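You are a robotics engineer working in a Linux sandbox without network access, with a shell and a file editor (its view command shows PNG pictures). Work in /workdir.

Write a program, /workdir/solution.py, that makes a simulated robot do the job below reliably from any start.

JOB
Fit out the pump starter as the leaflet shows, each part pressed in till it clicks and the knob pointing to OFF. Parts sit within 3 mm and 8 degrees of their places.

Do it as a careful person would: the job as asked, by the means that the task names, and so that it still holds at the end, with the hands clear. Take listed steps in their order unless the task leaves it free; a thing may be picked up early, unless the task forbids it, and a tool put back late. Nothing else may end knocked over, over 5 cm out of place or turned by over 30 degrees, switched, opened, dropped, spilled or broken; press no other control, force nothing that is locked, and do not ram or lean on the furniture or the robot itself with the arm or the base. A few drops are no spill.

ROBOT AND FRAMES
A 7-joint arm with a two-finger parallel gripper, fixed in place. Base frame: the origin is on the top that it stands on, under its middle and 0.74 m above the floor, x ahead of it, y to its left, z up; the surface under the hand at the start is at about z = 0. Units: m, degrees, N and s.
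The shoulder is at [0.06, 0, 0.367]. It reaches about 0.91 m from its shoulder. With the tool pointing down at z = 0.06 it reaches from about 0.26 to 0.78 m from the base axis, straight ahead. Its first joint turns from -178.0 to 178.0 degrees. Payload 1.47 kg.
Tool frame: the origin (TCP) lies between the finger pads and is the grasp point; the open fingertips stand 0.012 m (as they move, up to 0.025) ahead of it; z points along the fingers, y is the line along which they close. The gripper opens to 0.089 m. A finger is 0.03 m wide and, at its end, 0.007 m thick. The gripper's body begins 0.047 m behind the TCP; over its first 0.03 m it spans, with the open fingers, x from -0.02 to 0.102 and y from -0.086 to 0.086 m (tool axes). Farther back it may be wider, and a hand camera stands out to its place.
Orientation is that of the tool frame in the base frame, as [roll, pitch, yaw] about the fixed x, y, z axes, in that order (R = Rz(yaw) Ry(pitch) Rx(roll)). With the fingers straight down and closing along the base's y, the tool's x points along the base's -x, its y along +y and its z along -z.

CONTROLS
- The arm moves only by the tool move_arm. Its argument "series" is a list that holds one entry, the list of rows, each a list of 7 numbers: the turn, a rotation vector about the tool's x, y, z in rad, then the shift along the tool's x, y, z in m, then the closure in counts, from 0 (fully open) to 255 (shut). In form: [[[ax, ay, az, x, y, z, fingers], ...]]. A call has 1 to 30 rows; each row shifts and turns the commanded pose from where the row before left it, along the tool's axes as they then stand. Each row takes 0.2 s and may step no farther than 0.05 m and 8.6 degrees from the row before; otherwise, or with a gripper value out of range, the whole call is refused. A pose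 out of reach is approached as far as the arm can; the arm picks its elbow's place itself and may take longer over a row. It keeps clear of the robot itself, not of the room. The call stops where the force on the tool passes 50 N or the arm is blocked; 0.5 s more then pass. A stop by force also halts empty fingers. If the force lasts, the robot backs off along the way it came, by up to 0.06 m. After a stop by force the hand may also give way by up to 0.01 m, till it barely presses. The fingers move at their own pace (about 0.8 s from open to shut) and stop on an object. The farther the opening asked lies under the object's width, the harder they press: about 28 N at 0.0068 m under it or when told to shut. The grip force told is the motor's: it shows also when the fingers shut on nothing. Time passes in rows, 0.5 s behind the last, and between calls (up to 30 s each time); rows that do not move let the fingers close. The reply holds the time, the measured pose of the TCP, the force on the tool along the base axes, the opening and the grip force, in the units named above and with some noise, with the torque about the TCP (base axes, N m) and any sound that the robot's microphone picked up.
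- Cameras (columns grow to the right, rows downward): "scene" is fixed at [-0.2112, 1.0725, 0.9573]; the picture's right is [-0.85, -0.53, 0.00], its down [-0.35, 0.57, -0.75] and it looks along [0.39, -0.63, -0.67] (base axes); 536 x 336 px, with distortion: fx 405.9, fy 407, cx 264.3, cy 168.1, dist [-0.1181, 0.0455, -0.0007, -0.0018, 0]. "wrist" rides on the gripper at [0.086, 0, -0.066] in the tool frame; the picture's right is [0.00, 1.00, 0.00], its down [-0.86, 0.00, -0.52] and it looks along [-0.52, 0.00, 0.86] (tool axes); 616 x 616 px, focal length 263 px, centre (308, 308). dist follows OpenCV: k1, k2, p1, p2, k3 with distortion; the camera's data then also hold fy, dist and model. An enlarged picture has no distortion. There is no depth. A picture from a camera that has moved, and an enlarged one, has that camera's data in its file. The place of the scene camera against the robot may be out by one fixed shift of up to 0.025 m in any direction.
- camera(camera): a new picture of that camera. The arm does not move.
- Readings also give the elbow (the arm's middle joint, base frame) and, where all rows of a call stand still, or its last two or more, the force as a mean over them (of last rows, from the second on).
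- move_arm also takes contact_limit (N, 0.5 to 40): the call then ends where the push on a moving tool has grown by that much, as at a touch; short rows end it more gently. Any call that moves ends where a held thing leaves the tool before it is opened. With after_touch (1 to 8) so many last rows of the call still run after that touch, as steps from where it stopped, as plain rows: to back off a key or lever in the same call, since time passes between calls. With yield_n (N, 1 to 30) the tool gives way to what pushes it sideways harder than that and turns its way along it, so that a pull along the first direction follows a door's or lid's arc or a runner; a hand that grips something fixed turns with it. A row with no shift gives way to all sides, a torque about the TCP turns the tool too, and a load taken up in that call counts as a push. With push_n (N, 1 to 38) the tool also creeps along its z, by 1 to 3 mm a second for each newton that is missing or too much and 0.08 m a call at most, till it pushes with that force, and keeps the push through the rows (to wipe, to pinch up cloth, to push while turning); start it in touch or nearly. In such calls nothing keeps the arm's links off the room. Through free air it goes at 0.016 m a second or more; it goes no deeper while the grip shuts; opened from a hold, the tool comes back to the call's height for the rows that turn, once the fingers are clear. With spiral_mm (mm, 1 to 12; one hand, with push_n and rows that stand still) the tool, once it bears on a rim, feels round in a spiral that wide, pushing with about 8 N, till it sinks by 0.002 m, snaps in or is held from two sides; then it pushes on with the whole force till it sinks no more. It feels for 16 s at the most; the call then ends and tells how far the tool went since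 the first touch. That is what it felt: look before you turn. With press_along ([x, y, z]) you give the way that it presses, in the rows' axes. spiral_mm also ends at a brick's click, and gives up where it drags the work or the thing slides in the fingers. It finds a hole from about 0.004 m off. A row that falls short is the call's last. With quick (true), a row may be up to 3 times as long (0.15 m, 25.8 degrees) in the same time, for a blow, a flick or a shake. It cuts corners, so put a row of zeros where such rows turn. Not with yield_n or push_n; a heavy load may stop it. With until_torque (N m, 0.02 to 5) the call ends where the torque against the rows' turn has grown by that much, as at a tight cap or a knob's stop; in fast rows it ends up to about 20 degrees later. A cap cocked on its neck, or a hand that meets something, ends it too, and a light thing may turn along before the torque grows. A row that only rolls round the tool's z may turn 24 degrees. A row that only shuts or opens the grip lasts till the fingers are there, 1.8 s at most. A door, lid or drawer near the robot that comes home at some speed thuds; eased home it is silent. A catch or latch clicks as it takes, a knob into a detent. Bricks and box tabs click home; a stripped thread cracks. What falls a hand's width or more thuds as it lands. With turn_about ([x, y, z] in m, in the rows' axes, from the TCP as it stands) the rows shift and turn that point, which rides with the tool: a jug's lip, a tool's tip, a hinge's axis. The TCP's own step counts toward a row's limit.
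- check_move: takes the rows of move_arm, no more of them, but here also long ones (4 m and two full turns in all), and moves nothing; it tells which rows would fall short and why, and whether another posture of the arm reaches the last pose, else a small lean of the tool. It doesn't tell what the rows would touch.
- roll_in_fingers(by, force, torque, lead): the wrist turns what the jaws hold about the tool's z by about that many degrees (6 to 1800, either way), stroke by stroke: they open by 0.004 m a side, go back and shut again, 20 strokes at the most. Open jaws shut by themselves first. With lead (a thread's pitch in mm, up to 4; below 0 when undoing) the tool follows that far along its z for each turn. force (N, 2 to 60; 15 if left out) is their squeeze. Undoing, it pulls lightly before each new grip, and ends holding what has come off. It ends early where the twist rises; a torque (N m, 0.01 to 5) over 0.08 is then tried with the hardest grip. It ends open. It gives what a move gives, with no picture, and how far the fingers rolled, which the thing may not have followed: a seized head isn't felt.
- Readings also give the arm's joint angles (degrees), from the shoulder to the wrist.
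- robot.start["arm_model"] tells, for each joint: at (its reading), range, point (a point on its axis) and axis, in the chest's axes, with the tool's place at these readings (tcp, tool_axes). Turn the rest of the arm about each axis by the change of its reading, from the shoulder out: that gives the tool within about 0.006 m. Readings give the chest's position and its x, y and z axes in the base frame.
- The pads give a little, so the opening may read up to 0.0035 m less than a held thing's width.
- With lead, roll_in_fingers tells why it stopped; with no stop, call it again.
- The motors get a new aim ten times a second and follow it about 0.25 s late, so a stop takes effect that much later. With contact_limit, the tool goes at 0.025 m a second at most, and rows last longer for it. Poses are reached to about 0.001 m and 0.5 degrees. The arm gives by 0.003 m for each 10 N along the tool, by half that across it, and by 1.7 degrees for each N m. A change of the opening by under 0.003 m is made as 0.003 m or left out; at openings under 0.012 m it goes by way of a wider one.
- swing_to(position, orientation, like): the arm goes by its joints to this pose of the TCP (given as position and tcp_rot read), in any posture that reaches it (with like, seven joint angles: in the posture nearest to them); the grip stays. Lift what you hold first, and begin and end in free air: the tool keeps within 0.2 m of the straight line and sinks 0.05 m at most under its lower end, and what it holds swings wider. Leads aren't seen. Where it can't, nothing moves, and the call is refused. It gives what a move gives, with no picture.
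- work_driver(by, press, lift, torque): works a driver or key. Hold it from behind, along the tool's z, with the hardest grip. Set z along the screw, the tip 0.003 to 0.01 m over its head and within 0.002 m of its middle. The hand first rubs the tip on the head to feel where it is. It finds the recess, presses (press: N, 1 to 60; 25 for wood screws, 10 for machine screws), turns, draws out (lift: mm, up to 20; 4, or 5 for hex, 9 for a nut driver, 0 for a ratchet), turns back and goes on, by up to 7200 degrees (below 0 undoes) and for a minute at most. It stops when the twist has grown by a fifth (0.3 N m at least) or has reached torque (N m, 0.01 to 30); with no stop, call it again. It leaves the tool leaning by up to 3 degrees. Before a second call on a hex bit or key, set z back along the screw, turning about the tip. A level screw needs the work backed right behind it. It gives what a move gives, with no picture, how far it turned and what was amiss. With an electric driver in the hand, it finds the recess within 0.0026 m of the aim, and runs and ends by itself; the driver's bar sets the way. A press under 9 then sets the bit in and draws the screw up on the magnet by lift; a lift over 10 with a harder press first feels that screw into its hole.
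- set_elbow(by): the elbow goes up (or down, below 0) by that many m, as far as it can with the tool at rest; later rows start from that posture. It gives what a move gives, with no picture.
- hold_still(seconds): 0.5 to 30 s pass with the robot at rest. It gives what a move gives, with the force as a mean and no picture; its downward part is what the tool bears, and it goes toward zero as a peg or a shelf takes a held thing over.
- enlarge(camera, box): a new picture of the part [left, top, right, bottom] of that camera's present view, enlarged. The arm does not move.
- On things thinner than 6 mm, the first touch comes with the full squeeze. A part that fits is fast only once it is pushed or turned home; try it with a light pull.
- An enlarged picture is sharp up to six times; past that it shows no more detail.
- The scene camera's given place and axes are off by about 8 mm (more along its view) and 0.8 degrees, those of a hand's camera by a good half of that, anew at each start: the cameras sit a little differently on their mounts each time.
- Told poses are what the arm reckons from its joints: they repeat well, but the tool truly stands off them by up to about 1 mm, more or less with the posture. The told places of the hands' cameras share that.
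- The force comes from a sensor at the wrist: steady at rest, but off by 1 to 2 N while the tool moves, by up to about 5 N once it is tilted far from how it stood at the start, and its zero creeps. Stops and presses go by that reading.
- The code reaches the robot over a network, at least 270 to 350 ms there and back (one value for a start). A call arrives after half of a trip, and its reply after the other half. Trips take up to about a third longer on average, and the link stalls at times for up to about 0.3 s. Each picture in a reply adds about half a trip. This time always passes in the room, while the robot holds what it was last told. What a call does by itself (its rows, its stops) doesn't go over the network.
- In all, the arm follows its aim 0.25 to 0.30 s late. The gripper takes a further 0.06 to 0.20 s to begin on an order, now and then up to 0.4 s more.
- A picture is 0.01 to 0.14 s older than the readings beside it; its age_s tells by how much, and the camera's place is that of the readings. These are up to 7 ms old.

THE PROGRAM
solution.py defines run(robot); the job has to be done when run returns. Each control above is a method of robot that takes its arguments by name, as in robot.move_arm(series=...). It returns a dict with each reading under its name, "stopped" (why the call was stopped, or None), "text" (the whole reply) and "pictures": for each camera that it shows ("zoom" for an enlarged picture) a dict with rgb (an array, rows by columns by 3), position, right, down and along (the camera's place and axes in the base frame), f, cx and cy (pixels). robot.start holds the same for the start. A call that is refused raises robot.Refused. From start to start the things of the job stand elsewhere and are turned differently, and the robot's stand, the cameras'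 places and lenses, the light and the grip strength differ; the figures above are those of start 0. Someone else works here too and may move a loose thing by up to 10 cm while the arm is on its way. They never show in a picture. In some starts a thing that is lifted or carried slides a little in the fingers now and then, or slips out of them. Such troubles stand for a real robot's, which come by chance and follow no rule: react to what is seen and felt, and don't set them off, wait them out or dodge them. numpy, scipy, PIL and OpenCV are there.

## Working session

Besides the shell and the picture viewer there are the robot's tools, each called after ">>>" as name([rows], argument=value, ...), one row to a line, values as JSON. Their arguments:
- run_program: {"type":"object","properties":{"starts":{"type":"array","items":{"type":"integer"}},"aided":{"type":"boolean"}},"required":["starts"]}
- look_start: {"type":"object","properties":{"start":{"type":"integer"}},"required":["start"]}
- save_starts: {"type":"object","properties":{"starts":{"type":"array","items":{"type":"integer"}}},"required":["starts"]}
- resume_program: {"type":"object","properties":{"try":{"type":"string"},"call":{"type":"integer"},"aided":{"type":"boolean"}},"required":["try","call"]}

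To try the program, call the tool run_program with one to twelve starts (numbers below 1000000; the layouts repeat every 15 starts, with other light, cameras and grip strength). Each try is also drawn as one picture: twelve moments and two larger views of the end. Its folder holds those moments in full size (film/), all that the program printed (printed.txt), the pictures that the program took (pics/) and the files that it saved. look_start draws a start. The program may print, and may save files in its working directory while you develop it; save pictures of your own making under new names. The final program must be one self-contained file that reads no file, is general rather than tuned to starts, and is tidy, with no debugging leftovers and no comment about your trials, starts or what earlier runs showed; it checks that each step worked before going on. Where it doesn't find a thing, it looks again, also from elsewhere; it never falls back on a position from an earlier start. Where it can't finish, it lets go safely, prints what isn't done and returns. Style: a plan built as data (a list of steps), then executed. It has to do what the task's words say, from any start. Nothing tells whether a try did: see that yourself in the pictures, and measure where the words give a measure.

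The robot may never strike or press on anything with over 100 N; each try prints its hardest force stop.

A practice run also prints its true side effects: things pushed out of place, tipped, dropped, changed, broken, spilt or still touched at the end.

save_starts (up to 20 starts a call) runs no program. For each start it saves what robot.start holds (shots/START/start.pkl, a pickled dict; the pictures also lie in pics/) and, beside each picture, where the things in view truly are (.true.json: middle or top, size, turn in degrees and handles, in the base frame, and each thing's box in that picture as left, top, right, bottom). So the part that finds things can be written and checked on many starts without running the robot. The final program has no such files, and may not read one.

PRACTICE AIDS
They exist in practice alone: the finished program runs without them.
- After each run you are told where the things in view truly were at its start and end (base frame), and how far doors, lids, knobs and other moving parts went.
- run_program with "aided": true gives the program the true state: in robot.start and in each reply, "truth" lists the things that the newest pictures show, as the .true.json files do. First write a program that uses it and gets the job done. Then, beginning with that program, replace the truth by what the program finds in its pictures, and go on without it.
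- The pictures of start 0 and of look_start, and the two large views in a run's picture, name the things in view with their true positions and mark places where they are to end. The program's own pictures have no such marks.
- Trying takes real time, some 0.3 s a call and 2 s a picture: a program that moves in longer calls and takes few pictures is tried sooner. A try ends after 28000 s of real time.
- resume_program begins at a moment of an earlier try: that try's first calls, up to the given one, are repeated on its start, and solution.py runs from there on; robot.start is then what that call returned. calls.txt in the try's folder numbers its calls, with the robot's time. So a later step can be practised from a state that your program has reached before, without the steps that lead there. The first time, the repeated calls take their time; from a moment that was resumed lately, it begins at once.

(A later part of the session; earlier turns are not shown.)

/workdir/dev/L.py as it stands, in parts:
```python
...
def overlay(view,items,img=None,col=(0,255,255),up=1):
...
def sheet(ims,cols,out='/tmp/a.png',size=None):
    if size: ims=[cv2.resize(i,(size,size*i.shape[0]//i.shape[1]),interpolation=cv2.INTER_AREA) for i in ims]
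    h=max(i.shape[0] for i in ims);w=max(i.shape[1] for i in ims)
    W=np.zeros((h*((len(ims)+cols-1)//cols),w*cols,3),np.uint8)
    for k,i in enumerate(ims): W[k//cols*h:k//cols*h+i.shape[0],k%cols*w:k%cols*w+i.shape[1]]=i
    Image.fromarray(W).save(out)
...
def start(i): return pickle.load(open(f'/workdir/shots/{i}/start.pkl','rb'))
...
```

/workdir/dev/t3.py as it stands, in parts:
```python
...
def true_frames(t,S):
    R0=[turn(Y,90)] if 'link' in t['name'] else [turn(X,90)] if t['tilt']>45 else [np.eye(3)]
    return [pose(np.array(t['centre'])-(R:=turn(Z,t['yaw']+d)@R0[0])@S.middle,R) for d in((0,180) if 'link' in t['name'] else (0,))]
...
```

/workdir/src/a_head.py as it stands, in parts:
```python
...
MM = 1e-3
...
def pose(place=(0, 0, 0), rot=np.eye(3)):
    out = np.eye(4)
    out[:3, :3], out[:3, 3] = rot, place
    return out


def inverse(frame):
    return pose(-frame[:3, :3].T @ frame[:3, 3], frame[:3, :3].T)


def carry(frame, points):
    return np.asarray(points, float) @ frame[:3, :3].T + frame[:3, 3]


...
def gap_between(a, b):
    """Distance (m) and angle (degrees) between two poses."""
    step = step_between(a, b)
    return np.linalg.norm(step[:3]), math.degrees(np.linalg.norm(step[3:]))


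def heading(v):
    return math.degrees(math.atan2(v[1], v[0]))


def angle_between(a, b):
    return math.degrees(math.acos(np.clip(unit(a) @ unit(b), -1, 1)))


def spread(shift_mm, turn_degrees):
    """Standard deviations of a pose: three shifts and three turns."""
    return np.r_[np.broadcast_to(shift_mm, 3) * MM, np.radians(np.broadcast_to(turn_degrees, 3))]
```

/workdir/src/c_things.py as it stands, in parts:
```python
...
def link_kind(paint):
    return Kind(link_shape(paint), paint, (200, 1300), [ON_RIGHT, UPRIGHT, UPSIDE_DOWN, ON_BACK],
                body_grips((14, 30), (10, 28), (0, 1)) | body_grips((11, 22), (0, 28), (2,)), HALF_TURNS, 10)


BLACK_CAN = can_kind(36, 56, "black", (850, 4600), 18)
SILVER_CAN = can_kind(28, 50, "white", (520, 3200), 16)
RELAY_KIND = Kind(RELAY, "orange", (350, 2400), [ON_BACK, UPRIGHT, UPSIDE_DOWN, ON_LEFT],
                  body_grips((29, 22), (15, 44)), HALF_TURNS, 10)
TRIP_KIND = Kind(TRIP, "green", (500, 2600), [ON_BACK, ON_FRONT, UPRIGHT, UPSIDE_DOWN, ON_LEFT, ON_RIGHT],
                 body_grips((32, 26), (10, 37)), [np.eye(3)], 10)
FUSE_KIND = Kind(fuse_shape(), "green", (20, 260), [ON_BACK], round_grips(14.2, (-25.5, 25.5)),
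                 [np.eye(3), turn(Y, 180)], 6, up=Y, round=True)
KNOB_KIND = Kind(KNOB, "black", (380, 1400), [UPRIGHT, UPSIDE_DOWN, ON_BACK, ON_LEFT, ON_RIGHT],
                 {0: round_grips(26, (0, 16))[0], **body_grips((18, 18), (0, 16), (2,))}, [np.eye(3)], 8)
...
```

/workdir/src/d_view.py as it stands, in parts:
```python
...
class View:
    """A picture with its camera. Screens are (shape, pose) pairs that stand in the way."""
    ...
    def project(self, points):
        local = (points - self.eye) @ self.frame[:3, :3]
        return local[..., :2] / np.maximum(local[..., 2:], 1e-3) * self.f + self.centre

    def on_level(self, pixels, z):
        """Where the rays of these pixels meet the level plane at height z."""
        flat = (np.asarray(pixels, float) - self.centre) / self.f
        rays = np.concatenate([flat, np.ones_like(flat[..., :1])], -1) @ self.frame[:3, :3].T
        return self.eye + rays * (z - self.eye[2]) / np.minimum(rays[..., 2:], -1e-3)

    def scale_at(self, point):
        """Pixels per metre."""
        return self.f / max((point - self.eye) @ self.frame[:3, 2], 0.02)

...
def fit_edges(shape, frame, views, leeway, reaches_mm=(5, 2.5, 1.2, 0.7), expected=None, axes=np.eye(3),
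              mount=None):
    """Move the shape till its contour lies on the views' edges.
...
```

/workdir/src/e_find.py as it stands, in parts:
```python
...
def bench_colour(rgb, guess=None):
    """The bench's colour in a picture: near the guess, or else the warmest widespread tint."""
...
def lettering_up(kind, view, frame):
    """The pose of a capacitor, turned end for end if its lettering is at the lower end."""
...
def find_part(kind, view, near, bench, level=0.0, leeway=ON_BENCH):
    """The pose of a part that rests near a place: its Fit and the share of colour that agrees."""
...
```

```bash
cd /workdir && cat src/e_find.py; cat dev/L.py; cat dev/mk.sh
```

```text
# ---------------------------------------------------------------------------------------------
# Finding things by their colours, which are judged against the bench's own
# ---------------------------------------------------------------------------------------------

ON_BENCH = spread([6, 6, 0.7], [0.7, 0.7, 12])
PAINT_WEIGHTS = {"gold": 2.0, "red": 2.0}


def ramp(value, low, high):
    return np.clip((value - low) / (high - low), 0, 1)


def log_colour(rgb):
    return np.log(rgb.astype(np.float32) + 8)


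def bench_colour(rgb, guess=None):
    """The bench's colour in a picture: near the guess, or else the warmest widespread tint."""
    light = log_colour(cv2.blur(rgb, (3, 3))[::2, ::2]).reshape(-1, 3)
    light = light[(light.mean(1) > math.log(70)) & (light.max(1) < math.log(258))]
    if len(light) < 50:
        return guess
    tint = light - light.mean(1, keepdims=True)
    if guess is None:
        order = np.argsort(tint[:, 0] - tint[:, 2])
        guess = np.median(light[order[int(0.7 * len(order)):int(0.95 * len(order))]], 0)
    colour = guess
    for _ in range(2):
        near = np.linalg.norm(tint - (colour - colour.mean()), axis=1) < 0.05
        if near.mean() < 0.04:
            break
        colour = np.median(light[near], 0)
    return colour


def paint_maps(rgb, bench):
    """For each paint, how much each pixel looks like it (0 to 1)."""
    light = log_colour(rgb) - bench.astype(np.float32)
    rg, gb = light[..., 0] - light[..., 1], light[..., 1] - light[..., 2]
    warmth, bright = rg + gb, light.mean(-1)
    dull = ramp(np.abs(rg - gb), 0.26, 0.16) * ramp(warmth, -0.65, -0.5)
    grey = dull * ramp(warmth, -0.09, -0.17)
    valid = rgb.any(-1)
    maps = {
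        "red": ramp(rg, 0.2, 0.35) * ramp(rg - 1.6 * gb, 0, 0.15),
        "orange": ramp(warmth, 0.13, 0.25) * ramp(rg - 0.2 * gb, -0.03, 0.04) * ramp(rg - 1.6 * gb, 0.15, 0),
        "yellow": ramp(gb, 0.17, 0.3) * ramp(rg - 0.2 * gb, 0.05, -0.03) * ramp(rg, -0.35, -0.22),
        "gold": ramp(gb, 0.12, 0.25) * ramp(rg - 0.45 * gb, 0.05, -0.03) * ramp(rg, -0.35, -0.2),
        "green": ramp(gb - rg, 0.18, 0.34) * ramp(rg, -0.17, -0.28),
        "blue": ramp(gb, -0.22, -0.35) * ramp(warmth, -0.5, -0.65),
        "grey": grey,
        "white": np.maximum(grey * ramp(bright, -0.3, -0.05),
                            dull * ramp(bright - 2 * warmth, 0.4, 0.55) * ramp(bright, 0.1, 0.2)),
        "black": np.maximum(grey * ramp(bright, 0.05, -0.2),
                            dull * ramp(bright + 4 * warmth, -0.9, -1.3) * ramp(bright, -0.4, -0.7)),
        "bench": ramp(np.abs(warmth), 0.17, 0.1) * ramp(np.abs(rg - gb), 0.2, 0.12) * ramp(bright, -1.3, -0.9)
        * ramp(bright, 0.42, 0.3),
    }
    return {name: (m * valid).astype(np.float32) for name, m in maps.items()}


class Grid:
    """A level raster over the arm's reach; rows run along y, columns along x."""
    CORNER, SIZE = np.array([-0.3, -0.85]), np.array([1.35, 1.7])

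    def __init__(self, pitch):
        self.pitch = pitch
        self.shape = tuple((self.SIZE[::-1] / pitch).astype(int))
        self.xy = np.moveaxis(np.indices(self.shape)[::-1], 0, -1) * pitch + self.CORNER

    def cells(self, xy):
        index = np.round((np.asarray(xy)[..., :2] - self.CORNER) / self.pitch).astype(int)
        return np.clip(index[..., 1], 0, self.shape[0] - 1), np.clip(index[..., 0], 0, self.shape[1] - 1)

    def rectify(self, view, z, hidden=()):
        """The view as if all it shows lay at height z; black where it shows nothing of that level."""
        rgb = np.maximum(view.rgb, 1) * (view.silhouettes([*view.screens, *hidden]) == 0)[..., None]
        points = np.dstack([self.xy, np.full(self.shape, z)])
        pixels = view.project(points).astype(np.float32)
        steep = view.eye[2] - z > 0.42 * np.linalg.norm(points - view.eye, axis=2)
        whole = cv2.remap(rgb.any(2).astype(np.float32), pixels, None, cv2.INTER_LINEAR) > 0.99
        return cv2.remap(rgb, pixels, None, cv2.INTER_LINEAR) * (steep & whole)[..., None]


def best_placement(maps, grid, pattern, headings):
    """Where a pattern of (map, weight, points in mm) matches the maps best: (score, pose)."""
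    rows, columns = np.nonzero(sum(maps[name] for name, _, _ in pattern) > 0)
    if not len(rows):
        return 0.0, np.eye(4)
    window = np.s_[rows.min():rows.max() + 1, columns.min():columns.max() + 1]
    height, width = grid.xy[window].shape[:2]
    pad = int(max(np.linalg.norm(points, axis=1).max() for _, _, points in pattern) * MM / grid.pitch) + 2
    padded = {name: np.pad(maps[name][window], pad) for name, _, _ in pattern}
    best = (-np.inf, None)
    for a in headings:
        rot, total = turn(Z, a), np.zeros((height, width), np.float32)
        for name, weight, points in pattern:
            for dx, dy in np.round(np.array(points) @ rot[:2, :2].T * MM / grid.pitch).astype(int) + pad:
                cv2.scaleAdd(padded[name][dy:dy + height, dx:dx + width], weight / len(points), total, total)
        if total.max() > best[0]:
            cell = np.unravel_index(total.argmax(), total.shape)
            best = (float(total.max()), pose([*grid.xy[window][cell], 0], rot))
    return best


def ring_points(size, count):
    corners = rectangle(size, 0)[:, :2]
    return np.vstack([np.linspace(a, b, count, endpoint=False) for a, b in zip(corners, np.roll(corners, -1, 0))])


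def spot_starter(view, bench):
    """The starter's rough pose, from the pattern of its sockets."""
    grid = Grid(3 * MM)
    maps = paint_maps(grid.rectify(view, 0.02), bench)
    maps = {name: cv2.GaussianBlur(m, (0, 0), 1) for name, m in maps.items()}
    pattern = [(paint, 0.2, [np.add(at, d) for d in ((-7, 0), (7, 0), (0, -13), (0, 13))])
               for paint, at in LINKS_AT.items()]
    pattern += [("green", 0.15, ring_points((20, 16), 1) + TRIP_AT),
                ("black", 0.15, [np.add(at, (0, d)) for at, _, _ in CUPS.values() for d in (-14, 14)] + FUSES_AT),
                ("grey", 0.1, ring_points((200, 120), 3))]
    return best_placement(maps, grid, pattern, range(0, 360, 4))


def spot_cover(view, bench, hidden):
    """The cover's rough pose, from its grey frame and handle and its two labels."""
    grid = Grid(2.5 * MM)
    rgb = grid.rectify(view, 0.063, hidden)
    maps = paint_maps(rgb, bench)
    light = log_colour(rgb).mean(2)
    spots = cv2.morphologyEx(light, cv2.MORPH_TOPHAT, np.ones((9, 9))) * (maps["white"] > 0.3)
    maps["label"] = cv2.dilate(ramp(spots, 0.1, 0.3), np.ones((3, 3)))
    maps["frame"] = cv2.dilate(maps["grey"], np.ones((2, 2)))
    maps = {name: cv2.GaussianBlur(maps[name], (0, 0), 0.8) for name in ("label", "frame", "bench")}
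    pattern = [("frame", 0.5, ring_points((234, 144), 6)), ("bench", 0.25, ring_points((256, 166), 4)),
               ("label", 0.25, [np.add(at, (d, 0)) for _, at in (OFF_LABEL, ON_LABEL) for d in (-6, 6)])]
    return best_placement(maps, grid, pattern, range(0, 360, 3))


def spot_leaflet(view, bench, starter):
    """The leaflet's pose behind the starter: its paper begins along a line on the bench."""
    maps = paint_maps(view.rgb, bench)
    seen = view.silhouettes(view.screens) == 0
    paper, wood = (cv2.blur(maps[name] * seen, (3, 3)) for name in ("white", "bench"))
    foot = np.linspace(-0.2, 0.2, 15)
    inside = [(x, 0.006, 0) for x in foot] + [(x, y, 0) for x in (-0.204, 0.204) for y in (0.03, 0.06, 0.09)]
    outside = [(x, y, 0) for x in (-0.22, 0.22) for y in (0, 0.02, 0.04)]
    inside = np.array(inside) @ LEAFLET_SLOPE.T
    outside = np.vstack([np.array(outside) @ LEAFLET_SLOPE.T, [(x, -0.008, 0) for x in foot]])
    offsets = np.array([(x, y, 0) for x in np.arange(-0.25, 0.25, 0.005) for y in np.arange(0.08, 0.36, 0.004)])
    places = carry(starter, offsets)
    best = (-np.inf, None)
    for a in np.arange(-30, 30.1, 1.5):
        rot = starter[:3, :3] @ turn(Z, a)
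        score = sum(cv2.remap(m, view.project(places[:, None] + points @ rot.T).astype(np.float32), None,
                              cv2.INTER_LINEAR).mean(1) / 2 for m, points in ((paper, inside), (wood, outside)))
        if score.max() > best[0]:
            best = (float(score.max()), pose(places[score.argmax()], rot))
    return best


def patches_of(kind, maps, grid):
    """The places of the patches of colour that could be a part of this kind, likeliest first."""
    mask = (maps[kind.paint] > 0.5).astype(np.uint8)
    if kind.paint in ("black", "white"):
        mask = cv2.morphologyEx(mask, cv2.MORPH_CLOSE, np.ones((3, 3)))
        mask = cv2.morphologyEx(mask, cv2.MORPH_OPEN, np.ones((5, 5)))
    _, _, stats, middles = cv2.connectedComponentsWithStats(mask)
    areas = stats[:, cv2.CC_STAT_AREA] * (grid.pitch / MM) ** 2
    lengths = stats[:, 2:4].max(1) * grid.pitch
    good = [k for k in range(1, len(areas))
            if kind.patch[0] < areas[k] < kind.patch[1] and lengths[k] < 3.2 * kind.shape.radius]
    good.sort(key=lambda k: abs(math.log(areas[k] ** 2 / kind.patch[0] / kind.patch[1])))
    return [np.r_[middles[k] * grid.pitch + grid.CORNER, 0.015] for k in good]


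class PaintMatch:
    """Compares drawings of a shape with the colours round a place in a view."""

    def __init__(self, view, shape, point, bench, scale=1000.0, search=0.02):
        self.shape, self.scale = shape, scale
        self.crop = view.cropped(point, shape.radius * 1.15 + search, scale)
        maps = paint_maps(self.crop.rgb, bench_colour(self.crop.rgb, bench))
        seen = self.crop.rgb.any(2) & (self.crop.silhouettes(view.screens) == 0)
        self.paints = sorted({s.paint for s in shape.solids})
        self.evidence = []
        for paint in self.paints:
            like = np.maximum(maps[paint], 0.5 * maps["grey"]) if len(self.paints) == 1 else maps[paint]
            weight = 1 if len(self.paints) == 1 or paint == shape.solids[0].paint else PAINT_WEIGHTS.get(paint, 1)
            self.evidence.append(((like * (weight + 0.5) - 0.5 - 0.3 * maps["bench"]) * seen).astype(np.float32))
        self.seen = seen

    def draw(self, frame):
        """The pieces are stacked along the shape's z, so they are painted from the far end."""
        eye = carry(inverse(frame), self.crop.eye)[2]
        labels = np.zeros(self.seen.shape, np.uint8)
        for solid in sorted(self.shape.solids, key=lambda s: -np.abs(eye - np.clip(
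                eye, s.corners[:, 2].min(), s.corners[:, 2].max()))):
            self.crop.fill(labels, solid, frame, self.paints.index(solid.paint) + 1)
        return labels

    def score(self, frame):
        """The area (mm^2) that agrees less the area that does not, and its share of the drawing."""
        labels = self.draw(frame)
        total = sum(float(e[labels == k + 1].sum()) for k, e in enumerate(self.evidence))
        return total / (self.scale * MM) ** 2, total / max(((labels > 0) & self.seen).sum(), 1)

    def slide(self, frame):
        """The best score that level shifts of this pose get, and the shifted pose."""
        labels = self.draw(frame)
        x, y, w, h = cv2.boundingRect(labels)
        if not w:
            return -np.inf, frame
        scores = sum(cv2.matchTemplate(e, (labels[y:y + h, x:x + w] == k + 1).astype(np.float32), cv2.TM_CCORR)
                     for k, e in enumerate(self.evidence))
        _, best, _, corner = cv2.minMaxLoc(scores)
        middle = carry(frame, self.shape.middle)
        moved = self.crop.on_level(self.crop.project(middle) + np.subtract(corner, (x, y)), middle[2])
        return best / (self.scale * MM) ** 2, shifted(frame, moved - middle)


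def resting(shape, rot, xy, level=0.0):
    """The pose in which the shape, turned so, lies on a level with its middle over xy."""
    return pose([*(xy[:2] - (rot @ shape.middle)[:2]), level - (shape.corners @ rot.T)[:, 2].min()], rot)


def lettering_up(kind, view, frame):
    """The pose of a capacitor, turned end for end if its lettering is at the lower end."""
    radius, height = kind.shape.high[0], kind.shape.high[2]
    eye = carry(inverse(frame), view.eye)
    around = math.atan2(eye[1], eye[0]) + np.radians(np.arange(-70, 71, 2))
    z = np.arange(0.08 * height, 0.92 * height, 0.4 * MM)
    skin = np.stack(np.broadcast_arrays(radius * np.cos(around)[:, None], radius * np.sin(around)[:, None], z), -1)
    world = carry(frame, skin)
    tones = cv2.remap(view.tones[..., 0], view.project(world).astype(np.float32), None, cv2.INTER_LINEAR)
    seen = ~view.screened(world.reshape(-1, 3)).reshape(tones.shape) & view.holds(view.project(world))
    strokes = ramp(np.abs(tones[:, 2:] - tones[:, :-2]), 0.05, 0.2) * (seen[:, 2:] & seen[:, :-2])
    lower, upper = (half.mean() for half in np.array_split(strokes, 2, axis=1))
    return frame if upper >= lower else frame @ pose([0, 0, height], turn(Y, 180))


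def find_part(kind, view, near, bench, level=0.0, leeway=ON_BENCH):
    """The pose of a part that rests near a place: its Fit and the share of colour that agrees."""
    match = PaintMatch(view, kind.shape, near, bench)
    tried = []
    for rest in kind.rests:
        symmetric = kind.round or (len(kind.alike) > 1 and abs(rest[2, 2]) > 0.9)
        headings = [0] if kind.round and abs(rest[2, 2]) > 0.9 else range(0, 180 if symmetric else 360, 10)
        tried += [match.slide(resting(kind.shape, turn(Z, a) @ rest, near, level)) for a in headings]
    tried.sort(key=lambda t: -t[0])
    starts = []
    for score, frame in tried:
        if len(starts) < 5 and score > 0.6 * tried[0][0] and all(gap_between(frame, f)[1] > 25 for f in starts):
            starts.append(frame)
    best = (-np.inf, None, 0.0)
    for frame in starts:
        fit = fit_edges(kind.shape, frame, [view], leeway, (3, 1.5, 0.8))
        area, share = match.score(fit.frame)
        merit = area * (0.5 + fit.agreement)
        if merit > best[0]:
            best = (merit, fit, share)
    _, fit, share = best
    if fit and kind.lettered:
        fit.frame = lettering_up(kind, view, fit.frame)
    return fit, share


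import glob,json,pickle,sys,time
from PIL import Image
for _f in sorted(glob.glob('/workdir/src/[a-z]_*.py')): exec(compile(open(_f).read(),_f,'exec'))
np.set_printoptions(precision=2,suppress=True,linewidth=170)
def loadpic(f):
    j=json.load(open(f[:-4]+'.json')); j['rgb']=np.array(Image.open(f).convert('RGB')); return j
def overlay(view,items,img=None,col=(0,255,255),up=1):
    img=cv2.resize(view.rgb,None,fx=up,fy=up,interpolation=cv2.INTER_CUBIC) if img is None else img
    for shape,frame in items:
        sc=view.scale_at(carry(frame,shape.middle))
        pts,_=shape.contour(carry(inverse(frame),view.eye),3/sc/up)
        w=carry(frame,pts); w=w[~view.screened(w)]
        for u,v in (view.project(w)+0.5)*up-0.5:
            if 0<=u<img.shape[1]-1 and 0<=v<img.shape[0]-1: img[int(round(v)),int(round(u))]=col
    return img
def sheet(ims,cols,out='/tmp/a.png',size=None):
    if size: ims=[cv2.resize(i,(size,size*i.shape[0]//i.shape[1]),interpolation=cv2.INTER_AREA) for i in ims]
    h=max(i.shape[0] for i in ims);w=max(i.shape[1] for i in ims)
    W=np.zeros((h*((len(ims)+cols-1)//cols),w*cols,3),np.uint8)
    for k,i in enumerate(ims): W[k//cols*h:k//cols*h+i.shape[0],k%cols*w:k%cols*w+i.shape[1]]=i
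    Image.fromarray(W).save(out)
def fit_dims(make,p0,views,frames,leeway=None,reaches=(2,1.2,0.7,0.5),sig=3.0):
    """offline: fit shape parameters (mm); frames: one per group of views"""
    p=np.array(p0,float);frames=list(frames)
    for reach in np.array(reaches)*MM:
      for rep in range(2):
        S=make(p)
        if leeway is not None: frames=[fit_edges(S,f,vs,leeway,[reach/MM]).frame for f,vs in zip(frames,views)]
        Sd=[make(p+0.02*e) for e in np.eye(len(p))]
        rows=[];rhs=[]
        for g,(f,vs) in enumerate(zip(frames,views)):
          for v in vs:
            m=EdgeMatch(v,S,f,reach)
            if len(m.points)<5: continue
            ways,trust=m.misses(f,reach*0.4);eye=carry(inverse(f),v.eye)
            def segs(S): return np.concatenate([s.outline(eye) for s in S.solids if s.outlined]+[e for e,fa in S.lines])
            def sd(S):
                E=v.project(carry(f,segs(S)));a=E[:,0];d=E[:,1]-E[:,0];q=m.pixels[:,None]-a
                t=np.clip((q*d).sum(2)/np.maximum((d*d).sum(1),1e-9),0,1);r=q-t[...,None]*d
                k=(r*r).sum(2).argmin(1);return -(r[np.arange(len(k)),k]*m.normals).sum(1)/m.scale
            J=np.array([sd(s)/0.02 for s in Sd]).T
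            JP=np.zeros((len(J),6*len(frames)))
            if leeway is not None: JP[:,6*g:6*g+6]=m.slopes(f)[0]*leeway
            w=np.sqrt(trust)/EDGE_NOISE;rows.append(np.c_[J,JP]*w[:,None]);rhs.append(ways*w)
        A=np.vstack(rows);b=np.concatenate(rhs);n=A.shape[1]
        pr=np.r_[np.ones(len(p))/np.array(sig)**2,np.ones(n-len(p))]
        N=A.T@A+np.diag(pr)
        x=np.linalg.solve(N,A.T@b+pr*np.r_[np.array(p0)-p,np.zeros(n-len(p))]);p+=x[:len(p)]
        if leeway is not None: frames=[nudged(f,x[len(p)+6*g:len(p)+6*g+6]*leeway) for g,f in enumerate(frames)]
    return p,frames,np.sqrt(np.diag(np.linalg.inv(N)))[:len(p)]
def undistorted(p):
    K=np.array([[p['f'],0,p['cx']-.5],[0,p.get('fy',p['f']),p['cy']-.5],[0,0,1]]);K2=K.copy();K2[1,1]=p['f']
    q=dict(p);q['rgb']=cv2.undistort(p['rgb'],K,np.array(p['dist'],float),None,K2);return q
def start(i): return pickle.load(open(f'/workdir/shots/{i}/start.pkl','rb'))
def truth(i):
    d={}
    for c in ('scene','wrist'):
        for t in json.load(open(f'/workdir/shots/{i}/pics/000_{c}.true.json'))['things']: d[(t['name'],tuple(t['centre']))]=t
    return list(d.values())
#!/bin/bash
cd /workdir; cat src/[a-z]_*.py ${@/#/dev/} > solution.py; python3 -m py_compile solution.py
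```

View /workdir/start0/pics/000_scene.png

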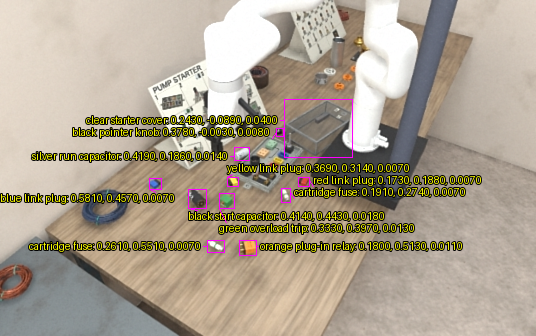

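```bash
cd /workdir && ls runs/ dev/ && ls runs/003_start10/pics runs/004_start10/pics runs/005_start10/pics | grep png | tr '\n' ' '; cat dev/t3.py; cat dev/e4.py; python3 -c "
import pickle;s=pickle.load(open('shots/0/start.pkl','rb'));print(s.keys());print(s['text'][:1500]);print(s['arm_model'])"
```

```text
dev/:
L.py
b10.pkl
bases.pkl
cal1.py
cal2.py
cal3.py
cal4.py
colours.pkl
e1.py
e2.py
e3.py
e4.py
he10.npy
kin0.py
lib0.py
mk.sh
mont.py
t1.py
t2.py
t3.py
t4.py
v0.py

runs/:
002_start1
003_start10
004_start10
005_start10
006_start15
006_start16
006_start17
006_start18
006_start19
006_start20
006_start21
006_start22
000_scene.png 000_wrist.png 002_wrist.png 003_zoom.png 004_zoom.png 005_zoom.png 006_zoom.png 007_zoom.png 008_zoom.png 010_zoom.png 011_zoom.png 012_zoom.png 013_zoom.png 015_wrist.png 017_zoom.png 019_wrist.png 020_zoom.png 023_wrist.png 024_zoom.png 027_wrist.png 028_zoom.png 000_scene.png 000_wrist.png 002_zoom.png 005_zoom.png 007_zoom.png 010_zoom.png 012_zoom.png 015_zoom.png 017_zoom.png 020_zoom.png 022_zoom.png 025_zoom.png 027_zoom.png 030_zoom.png 032_zoom.png 035_zoom.png 039_zoom.png 041_zoom.png 044_zoom.png 047_zoom.png 050_zoom.png 053_zoom.png 055_zoom.png 000_scene.png 000_wrist.png 002_zoom.png 003_zoom.png 004_zoom.png 007_zoom.png 008_zoom.png 009_zoom.png 012_zoom.png 014_zoom.png 017_zoom.png 019_zoom.png 022_zoom.png 024_zoom.png 025_zoom.png 026_zoom.png 030_zoom.png 031_zoom.png 032_zoom.png 035_zoom.png 037_zoom.png 042_zoom.png 043_wrist.png 046_zoom.png 047_wrist.png 049_zoom.png 051_wrist.png 055_zoom.png 056_wrist.png 058_zoom.png 059_wrist.png 062_zoom.png 063_wrist.png from L import *
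SH={'black st':can_shape(36,56,'black'),'silver r':can_shape(28,50,'white'),'orange p':RELAY,'green ov':TRIP,'cartridg':fuse_shape(),'red link':link_shape('red'),'yellow l':link_shape('yellow'),'blue lin':link_shape('blue'),'black po':KNOB}
def true_frames(t,S):
    R0=[turn(Y,90)] if 'link' in t['name'] else [turn(X,90)] if t['tilt']>45 else [np.eye(3)]
    return [pose(np.array(t['centre'])-(R:=turn(Z,t['yaw']+d)@R0[0])@S.middle,R) for d in((0,180) if 'link' in t['name'] else (0,))]
if __name__=='__main__':
  stats={};ims=[]
  for s in range(15,23):
    for k,p,t in pickle.load(open(f'../runs/006_start{s}/log.pkl','rb')):
        if k!='zoom' or t['name'][:8] not in SH: continue
        S=SH[t['name'][:8]];v=View(p)
        F=max((fit_edges(S,f,[v],spread([10,10,3],[1,1,3]),(14,8,4,2,1)) for f in true_frames(t,S)),key=lambda f:f.agreement)
        if F.agreement<0.7: continue
        lab=np.zeros(v.rgb.shape[:2],np.uint8)
        for i in np.argsort([-np.linalg.norm(carry(F.frame,so.corners.mean(0))-v.eye) for so in S.solids]):
            cv2.fillConvexPoly(lab,cv2.convexHull(v.project(carry(F.frame,S.solids[i].corners)).astype(np.int32)),int(i)+1)
        lab=cv2.resize(lab,None,fx=1,fy=1);im=cv2.GaussianBlur(v.rgb,(0,0),1).astype(np.float32)
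        ring=(cv2.dilate(lab,np.ones((81,81)))>0)&(cv2.dilate(lab,np.ones((7,7)))==0)
        ref=np.median(im[cv2.dilate(lab,np.ones((7,7)))==0],0)
        stats.setdefault('bench',[]).append((im[ring][::150],ref,s))
        for i,so in enumerate(S.solids):
            m=cv2.erode((lab==i+1).astype(np.uint8),np.ones((5,5)))>0
            if m.sum()>10: stats.setdefault(so.paint,[]).append((im[m][::max(1,m.sum()//120)],ref,s))
        u=v.project(carry(F.frame,S.middle));h=int(v.scale_at(carry(F.frame,S.middle))*0.04)
        ims.append(cv2.resize(cv2.getRectSubPix(v.rgb,(2*h,2*h),tuple(map(float,u))),(120,120),interpolation=cv2.INTER_AREA))
  pickle.dump(stats,open('colours.pkl','wb'))
  print({s:np.median([r for _,r,ss in stats['bench'] if ss==s],0).round().tolist() for s in range(15,23)})
  cols=dict(bench=(255,255,255),black=(110,110,110),white=(255,0,255),red=(255,0,0),orange=(255,140,0),yellow=(255,255,0),green=(0,255,0),blue=(60,60,255),gold=(0,255,255))
  A=np.zeros((600,1200,3),np.uint8)
  for k,L in stats.items():
    for px,ref,s in L:
        l=np.log((px+8)/(ref+8));a=l[:,0]-l[:,1];b=l[:,1]-l[:,2];c=l.mean(1);w=(l[:,0]-l[:,2])
        for x,y in ((300+a*200,300-b*200),(900+w*200,300-c*200)):
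            A[np.clip(y.astype(int),0,599),np.clip(x.astype(int),0,1199)]=cols[k]
  for g in np.arange(-1,1.1,.5):
    for x0 in(300,900): cv2.putText(A,str(g),(int(x0+g*200)-8,595),0,.4,(255,255,255));cv2.putText(A,str(g),(x0-295,int(303-g*200)),0,.4,(255,255,255))
  Image.fromarray(A).save('/tmp/b.png');sheet(ims,12)
def run(robot):
    K=Chain(robot.start);seen=set();log=[]
    az0=heading(np.array(robot.start['position'])-SHOULDER)
    azs=[-85,-45,-5,35,70]
    if az0>0: azs=azs[::-1]
    for az in azs:
        T=pose(SHOULDER*[1,1,0]+turn(Z,az)@[0.42,0,0.38],turn(Z,az)@DOWN)
        q,ok=K.solve([T])
        r=robot.swing_to(position=T[:3,3].tolist(),orientation=Rotation.from_matrix(T[:3,:3]).as_euler('xyz',degrees=True).tolist(),like=np.degrees(q[0]).tolist())
        r=robot.camera(camera='wrist');v=View(r['pictures']['wrist']);log.append(('wide',r['pictures']['wrist'],r['truth']))
        for t in r['truth']:
            key=(t['name'],tuple(t['centre']))
            if key in seen or not any(w in t['name'] for w in('capac','relay','trip','fuse','link','cover','knob')): continue
            c=np.array(t['centre']);uv=v.project(c);h=max(52,int(v.scale_at(c)*max(t['size'])*0.7))
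            if v.holds(uv,h) and uv[1]<(350 if abs(uv[0]-308)>70 else 430):
                seen.add(key);z=robot.enlarge(camera='wrist',box=[int(uv[0]-h),int(uv[1]-h),int(uv[0]+h),int(uv[1]+h)]);log.append(('zoom',z['pictures']['zoom'],t))
    import pickle;pickle.dump(log,open('log.pkl','wb'))
dict_keys(['stopped', 'text', 'time', 'position', 'tcp_rot', 'force', 'ft_torque', 'gripper_width', 'finger_force', 'joint angles', 'elbow', 'chest position', 'chest axes', 'pictures', 'arm_model'])
time: 0.0
position: [0.2585, 0.4589, 0.3273]
tcp_rot: [-180.0, 0.0, -180.0]
force: [0.0, 0.0, 0.0]
ft_torque: [0.0, 0.0, 0.0]
gripper_width: 0.0889
finger_force: 0.0
joint angles: [61.0, 5.8, 5.9, 110.0, -0.7, 64.2, -112.9]
elbow: [0.0952, 0.074, 0.653]
chest position: [-0.0, 0.0001, 0.3669]
chest axes: [[1.0, -0.0002, 0.0], [0.0002, 1.0, 0.0], [0.0, 0.0, 1.0]]
{'at': [60.96, 5.8, 5.9, 110.0, -0.68, 64.22, -112.89], 'range': [[-175.0, 175.0], [-116.0, 118.0], [-175.0, 175.0], [-3.0, 181.0], [-175.0, 175.0], [-95.0, 178.0], [-175.0, 175.0]], 'point': [[0.06, 0.0, 0.0], [0.06, 0.0, 0.0], [0.0744, 0.0259, 0.2915], [0.0949, 0.0739, 0.2863], [0.2287, 0.3888, 0.2072], [0.2287, 0.3888, 0.2072], [0.2583, 0.4588, 0.1102]], 'axis': [[0.0, 0.0, 1.0], [-0.8743, 0.4854, 0.0], [0.0491, 0.0884, 0.9949], [-0.9193, 0.3935, 0.0104], [0.3502, 0.8297, -0.4347], [-0.9213, 0.3888, -0.0003], [0.0004, 0.0002, -1.0]], 'slides': [False, False, False, False, False, False, False], 'tcp': [0.2584, 0.4588, -0.0396], 'tool_axes': [[-1.0, -0.0002, -0.0004], [-0.0002, 1.0, 0.0002], [0.0004, 0.0002, -1.0]]}
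```

```bash
cd /workdir && python3 - <<'E'
import json
j=json.load(open('shots/0/pics/000_scene.true.json'))
print(j.keys())
for t in j['things']: print(t)
E
ls runs/001* runs/002*; ls runs/002*/pics | head -40
```

```text
dict_keys(['time_s', 'things'])
{'name': 'black start capacitor', 'centre': [0.414, 0.443, 0.018], 'size': [0.036, 0.036, 0.056], 'yaw': -111.0, 'tilt': 90, 'foot_top_z': [0.0, 0.036], 'box': [188, 189, 206, 208]}
{'name': 'silver run capacitor', 'centre': [0.419, 0.186, 0.014], 'size': [0.028, 0.028, 0.05], 'yaw': 164.0, 'tilt': 90, 'foot_top_z': [0.0, 0.028], 'box': [234, 147, 249, 160]}
{'name': 'orange plug-in relay', 'centre': [0.18, 0.513, 0.011], 'size': [0.03, 0.023, 0.044], 'yaw': -44.0, 'tilt': 91, 'foot_top_z': [0.0, 0.023], 'box': [239, 240, 256, 255]}
{'name': 'green overload trip', 'centre': [0.333, 0.397, 0.013], 'size': [0.032, 0.026, 0.042], 'yaw': 174.0, 'tilt': 90, 'foot_top_z': [0.0, 0.026], 'box': [219, 193, 234, 208]}
{'name': 'cartridge fuse', 'centre': [0.191, 0.274, 0.007], 'size': [0.014, 0.051, 0.014], 'yaw': 46.0, 'tilt': 0, 'foot_top_z': [0.0, 0.014], 'box': [281, 188, 290, 202]}
{'name': 'cartridge fuse', 'centre': [0.261, 0.551, 0.007], 'size': [0.014, 0.051, 0.014], 'yaw': 90.0, 'tilt': 0, 'foot_top_z': [0.0, 0.014], 'box': [207, 240, 224, 252]}
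{'name': 'red link plug', 'centre': [0.173, 0.188, 0.007], 'size': [0.014, 0.03, 0.028], 'yaw': 10.0, 'tilt': 90, 'foot_top_z': [0.0, 0.014], 'box': [298, 177, 309, 186]}
{'name': 'yellow link plug', 'centre': [0.369, 0.314, 0.007], 'size': [0.014, 0.03, 0.028], 'yaw': 57.0, 'tilt': 90, 'foot_top_z': [0.0, 0.014], 'box': [227, 177, 238, 186]}
{'name': 'blue link plug', 'centre': [0.581, 0.457, 0.007], 'size': [0.014, 0.03, 0.028], 'yaw': -101.0, 'tilt': 90, 'foot_top_z': [0.0, 0.014], 'box': [149, 178, 161, 189]}
{'name': 'clear starter cover', 'centre': [0.243, -0.089, 0.04], 'size': [0.24, 0.15, 0.08], 'yaw': -104.0, 'tilt': 0, 'foot_top_z': [0.0, 0.08], 'box': [284, 99, 352, 157]}
{'name': 'black pointer knob', 'centre': [0.378, -0.003, 0.008], 'size': [0.026, 0.031, 0.016], 'yaw': 13.0, 'tilt': 0, 'foot_top_z': [0.0, 0.016], 'box': [276, 128, 283, 136]}
runs/002_start1:
calls.txt
film
film.png
pics
printed.txt
solution.py
000_scene.json
000_scene.png
000_wrist.json
000_wrist.png
001_zoom.json
001_zoom.png
002_zoom.json
002_zoom.png
003_zoom.json
003_zoom.png
004_zoom.json
004_zoom.png
005_zoom.json
005_zoom.pngls: cannot access 'runs/001*': No such file or directory
```

```bash
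cd /workdir && python3 dev/mont.py /tmp/a.png 3 runs/003_start10/pics/002_wrist.png runs/003_start10/pics/003_zoom.png runs/003_start10/pics/017_zoom.png runs/003_start10/pics/020_zoom.png runs/003_start10/pics/024_zoom.png runs/003_start10/pics/028_zoom.png; cat dev/mont.py
```

```text
import sys
from PIL import Image, ImageDraw
out,cols,*fs=sys.argv[1:]
cols=int(cols)
ims=[Image.open(f).convert('RGB') for f in fs]
w=max(i.size[0] for i in ims);h=max(i.size[1] for i in ims)
W=Image.new('RGB',(w*cols,h*((len(ims)+cols-1)//cols)))
for k,i in enumerate(ims):
    ImageDraw.Draw(i).text((2,2),fs[k].split('/')[-1],fill=(255,255,0))
    W.paste(i,(k%cols*w,k//cols*h))
W.save(out)
```

View /tmp/a.png

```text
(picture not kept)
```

```bash
cd /workdir/dev && cat > t5.py <<'E'
from t3 import *
KD={'black st':BLACK_CAN,'silver r':SILVER_CAN,'orange p':RELAY_KIND,'green ov':TRIP_KIND,'cartridg':FUSE_KIND,'red link':link_kind('red'),'yellow l':link_kind('yellow'),'blue lin':link_kind('blue'),'black po':KNOB_KIND}
if __name__=='__main__':
  ims=[];rng=np.random.default_rng(0)
  for s in range(15,23):
    log=pickle.load(open(f'../runs/006_start{s}/log.pkl','rb'))
    bench=None
    for k,p,t in log:
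        if k=='wide':
            bench=bench_colour(p['rgb'],bench) if bench is not None else bench_colour(start(s-15)['pictures']['wrist']['rgb']);continue
        if t['name'][:8] not in KD: continue
        K=KD[t['name'][:8]];v=View(p);t0=time.time()
        b=bench_colour(p['rgb'])
        near=v.on_level(v.project(np.array(t['centre'])),0.015)+np.r_[rng.normal(0,0.004,2),0]
        fit,share=find_part(K,v,near,b)
        if fit is None: print(s,t['name'],'NONE');continue
        if K is FUSE_KIND: errs=[abs((heading(fit.frame[:3,2])-t['yaw']-90+90)%180-90)]
        elif K.round: errs=[angle_between(fit.frame[:3,2],true_frames(t,K.shape)[0][:3,2])]
        else: errs=[gap_between(fit.frame@pose(rot=A),f)[1] for f in true_frames(t,K.shape) for A in K.alike]
        d=np.linalg.norm(carry(fit.frame,K.shape.middle)-t['centre'])*1e3
        bad=min(errs)>6 or fit.agreement<0.75 or share<0.55
        if bad: print(s,t['name'][:12],'agr %.2f share %.2f d %.1f ang %.0f  t %.1f'%(fit.agreement,share,d,min(errs),time.time()-t0))
        if bad:
            im=overlay(v,[(K.shape,fit.frame)]);u=v.project(carry(fit.frame,K.shape.middle));h=int(v.scale_at(near)*0.045)
            ims.append(cv2.resize(cv2.getRectSubPix(im,(2*h,2*h),tuple(map(float,u))),(220,220),interpolation=cv2.INTER_AREA))
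  print(len(ims));sheet(ims[:30],6)
E
time python3 t5.py
```

```text
15 black start  agr 0.83 share 0.59 d 5.4 ang 179  t 0.1
15 cartridge fu agr 0.53 share 0.52 d 6.4 ang 0  t 0.1
15 cartridge fu agr 0.84 share 0.36 d 5.7 ang 0  t 0.0
16 cartridge fu agr 0.92 share 0.23 d 7.4 ang 0  t 0.0
16 cartridge fu agr 0.76 share 0.25 d 7.9 ang 0  t 0.0
17 black start  agr 0.50 share 0.64 d 12.2 ang 76  t 0.1
17 silver run c agr 0.57 share 0.68 d 5.2 ang 0  t 0.1
17 green overlo agr 0.49 share 0.88 d 10.1 ang 1  t 0.5
17 cartridge fu agr 0.51 share 0.57 d 7.4 ang 1  t 0.1
17 blue link pl agr 0.60 share 0.78 d 7.9 ang 1  t 0.1
17 black pointe agr 0.59 share 0.59 d 6.6 ang 1  t 0.1
17 orange plug- agr 0.61 share 0.83 d 7.8 ang 0  t 0.1
17 cartridge fu agr 0.63 share 0.17 d 10.2 ang 1  t 0.0
17 red link plu agr 0.72 share 0.80 d 7.9 ang 1  t 0.1
18 cartridge fu agr 0.55 share 0.53 d 3.4 ang 0  t 0.0
19 cartridge fu agr 0.69 share 0.50 d 8.0 ang 1  t 0.0
20 silver run c agr 0.50 share 0.78 d 13.9 ang 90  t 0.1
20 black start  agr 0.97 share 0.37 d 5.8 ang 5  t 0.1
20 cartridge fu agr 0.72 share 0.23 d 4.7 ang 0  t 0.1
20 cartridge fu agr 0.80 share 0.52 d 5.0 ang 0  t 0.0
20 orange plug- agr 0.93 share 0.38 d 5.1 ang 0  t 0.1
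21 cartridge fu agr 0.63 share 0.53 d 7.3 ang 1  t 0.1
21 black start  agr 0.68 share 0.63 d 6.7 ang 180  t 0.1
21 silver run c agr 0.98 share 0.56 d 6.0 ang 179  t 0.1
21 cartridge fu agr 0.72 share 0.14 d 3.8 ang 0  t 0.0
22 black start  agr 0.83 share 0.44 d 4.4 ang 179  t 0.1
22 cartridge fu agr 0.83 share 0.21 d 5.9 ang 0  t 0.0
22 cartridge fu agr 0.87 share 0.22 d 7.2 ang 0  t 0.0
28
real	0m12.112s
user	0m10.637s
sys	0m0.361s
```

View /tmp/a.png

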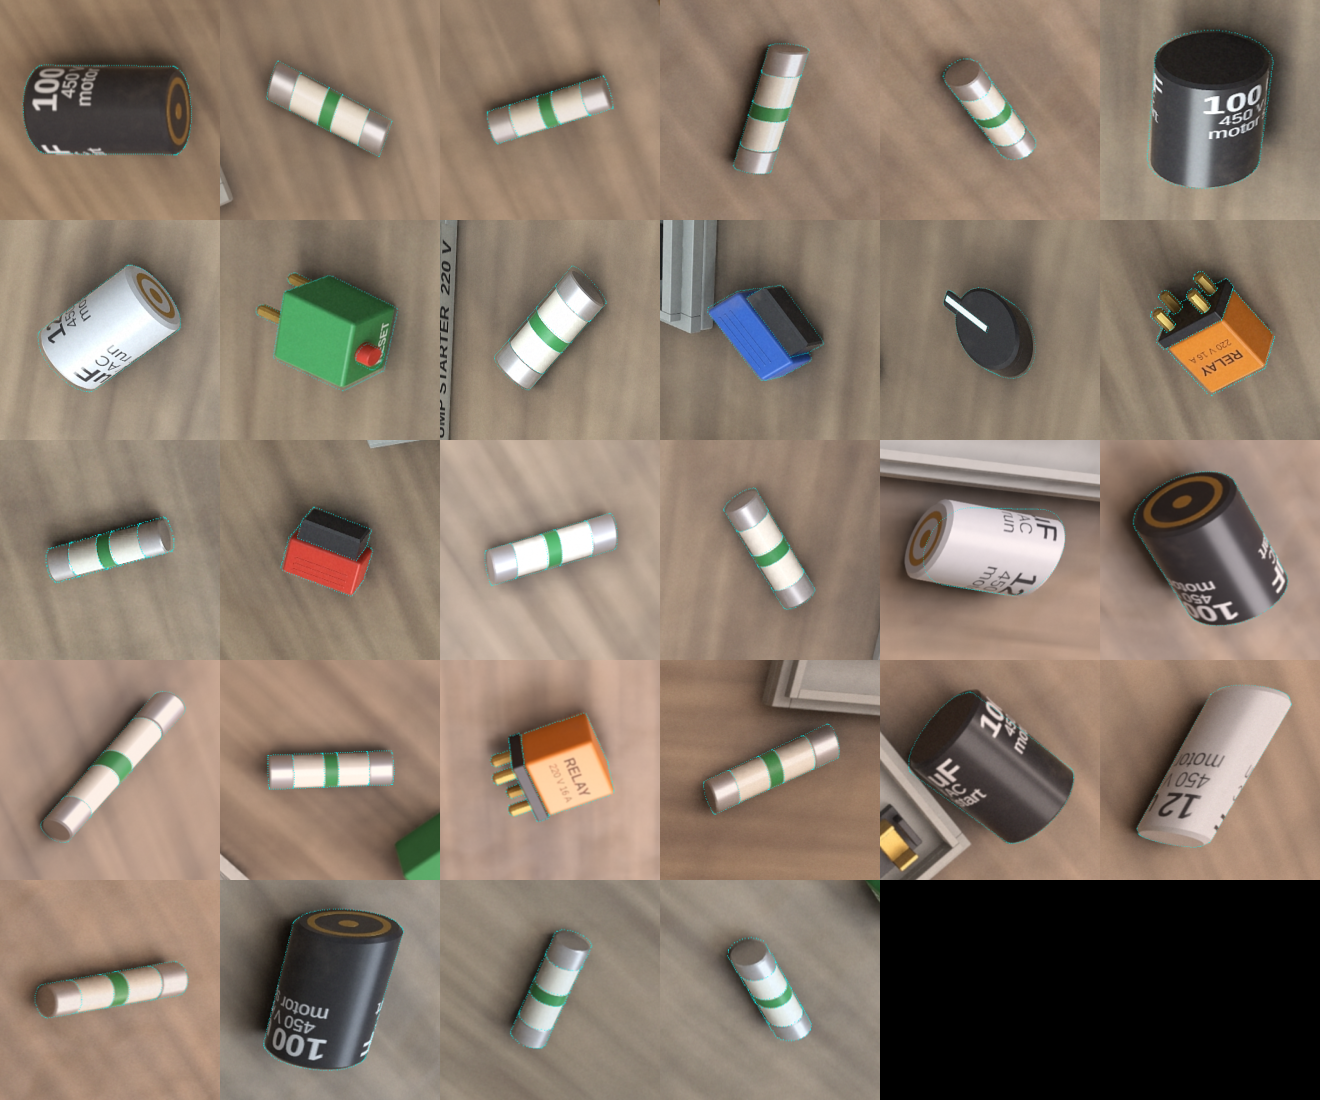

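```bash
cd /workdir/dev && cat > t6.py <<'E'
from t5 import *
ims=[]
for s in range(15,23):
    for k,p,t in pickle.load(open(f'../runs/006_start{s}/log.pkl','rb')):
        if k!='zoom' or 'capac' not in t['name']: continue
        kind=KD[t['name'][:8]];view=View(p)
        frame=fit_edges(kind.shape,true_frames(t,kind.shape)[0],[view],spread([10,10,5],[1,1,3]),(14,8,4,2,1)).frame
        radius, height = kind.shape.high[0], kind.shape.high[2]
        eye = carry(inverse(frame), view.eye)
        around = math.atan2(eye[1], eye[0]) + np.radians(np.arange(-70, 71, 2))
        z = np.arange(0.0 * height, 1 * height, 0.4 * MM)
        skin = np.stack(np.broadcast_arrays(radius * np.cos(around)[:, None], radius * np.sin(around)[:, None], z), -1)
        im=cv2.remap(view.rgb, view.project(carry(frame,skin)).astype(np.float32), None, cv2.INTER_LINEAR)
        ims.append(cv2.resize(im,(200,100)));print(s,t['name'],t['yaw'],t['tilt'],lettering_up(kind,view,frame) is frame)
sheet(ims,4)
E
python3 t6.py
```

```text
15 black start capacitor -111.0 90 False
15 silver run capacitor 164.0 90 True
16 black start capacitor -42.0 90 True
16 silver run capacitor 1.0 90 True
17 black start capacitor 29.0 90 False
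17 silver run capacitor 100.0 90 True
19 silver run capacitor 174.0 90 True
20 silver run capacitor 88.0 90 True
20 black start capacitor 93.0 90 True
21 black start capacitor 103.0 90 False
21 silver run capacitor -149.0 90 False
22 black start capacitor -89.0 90 False
22 silver run capacitor 10.0 90 True
```

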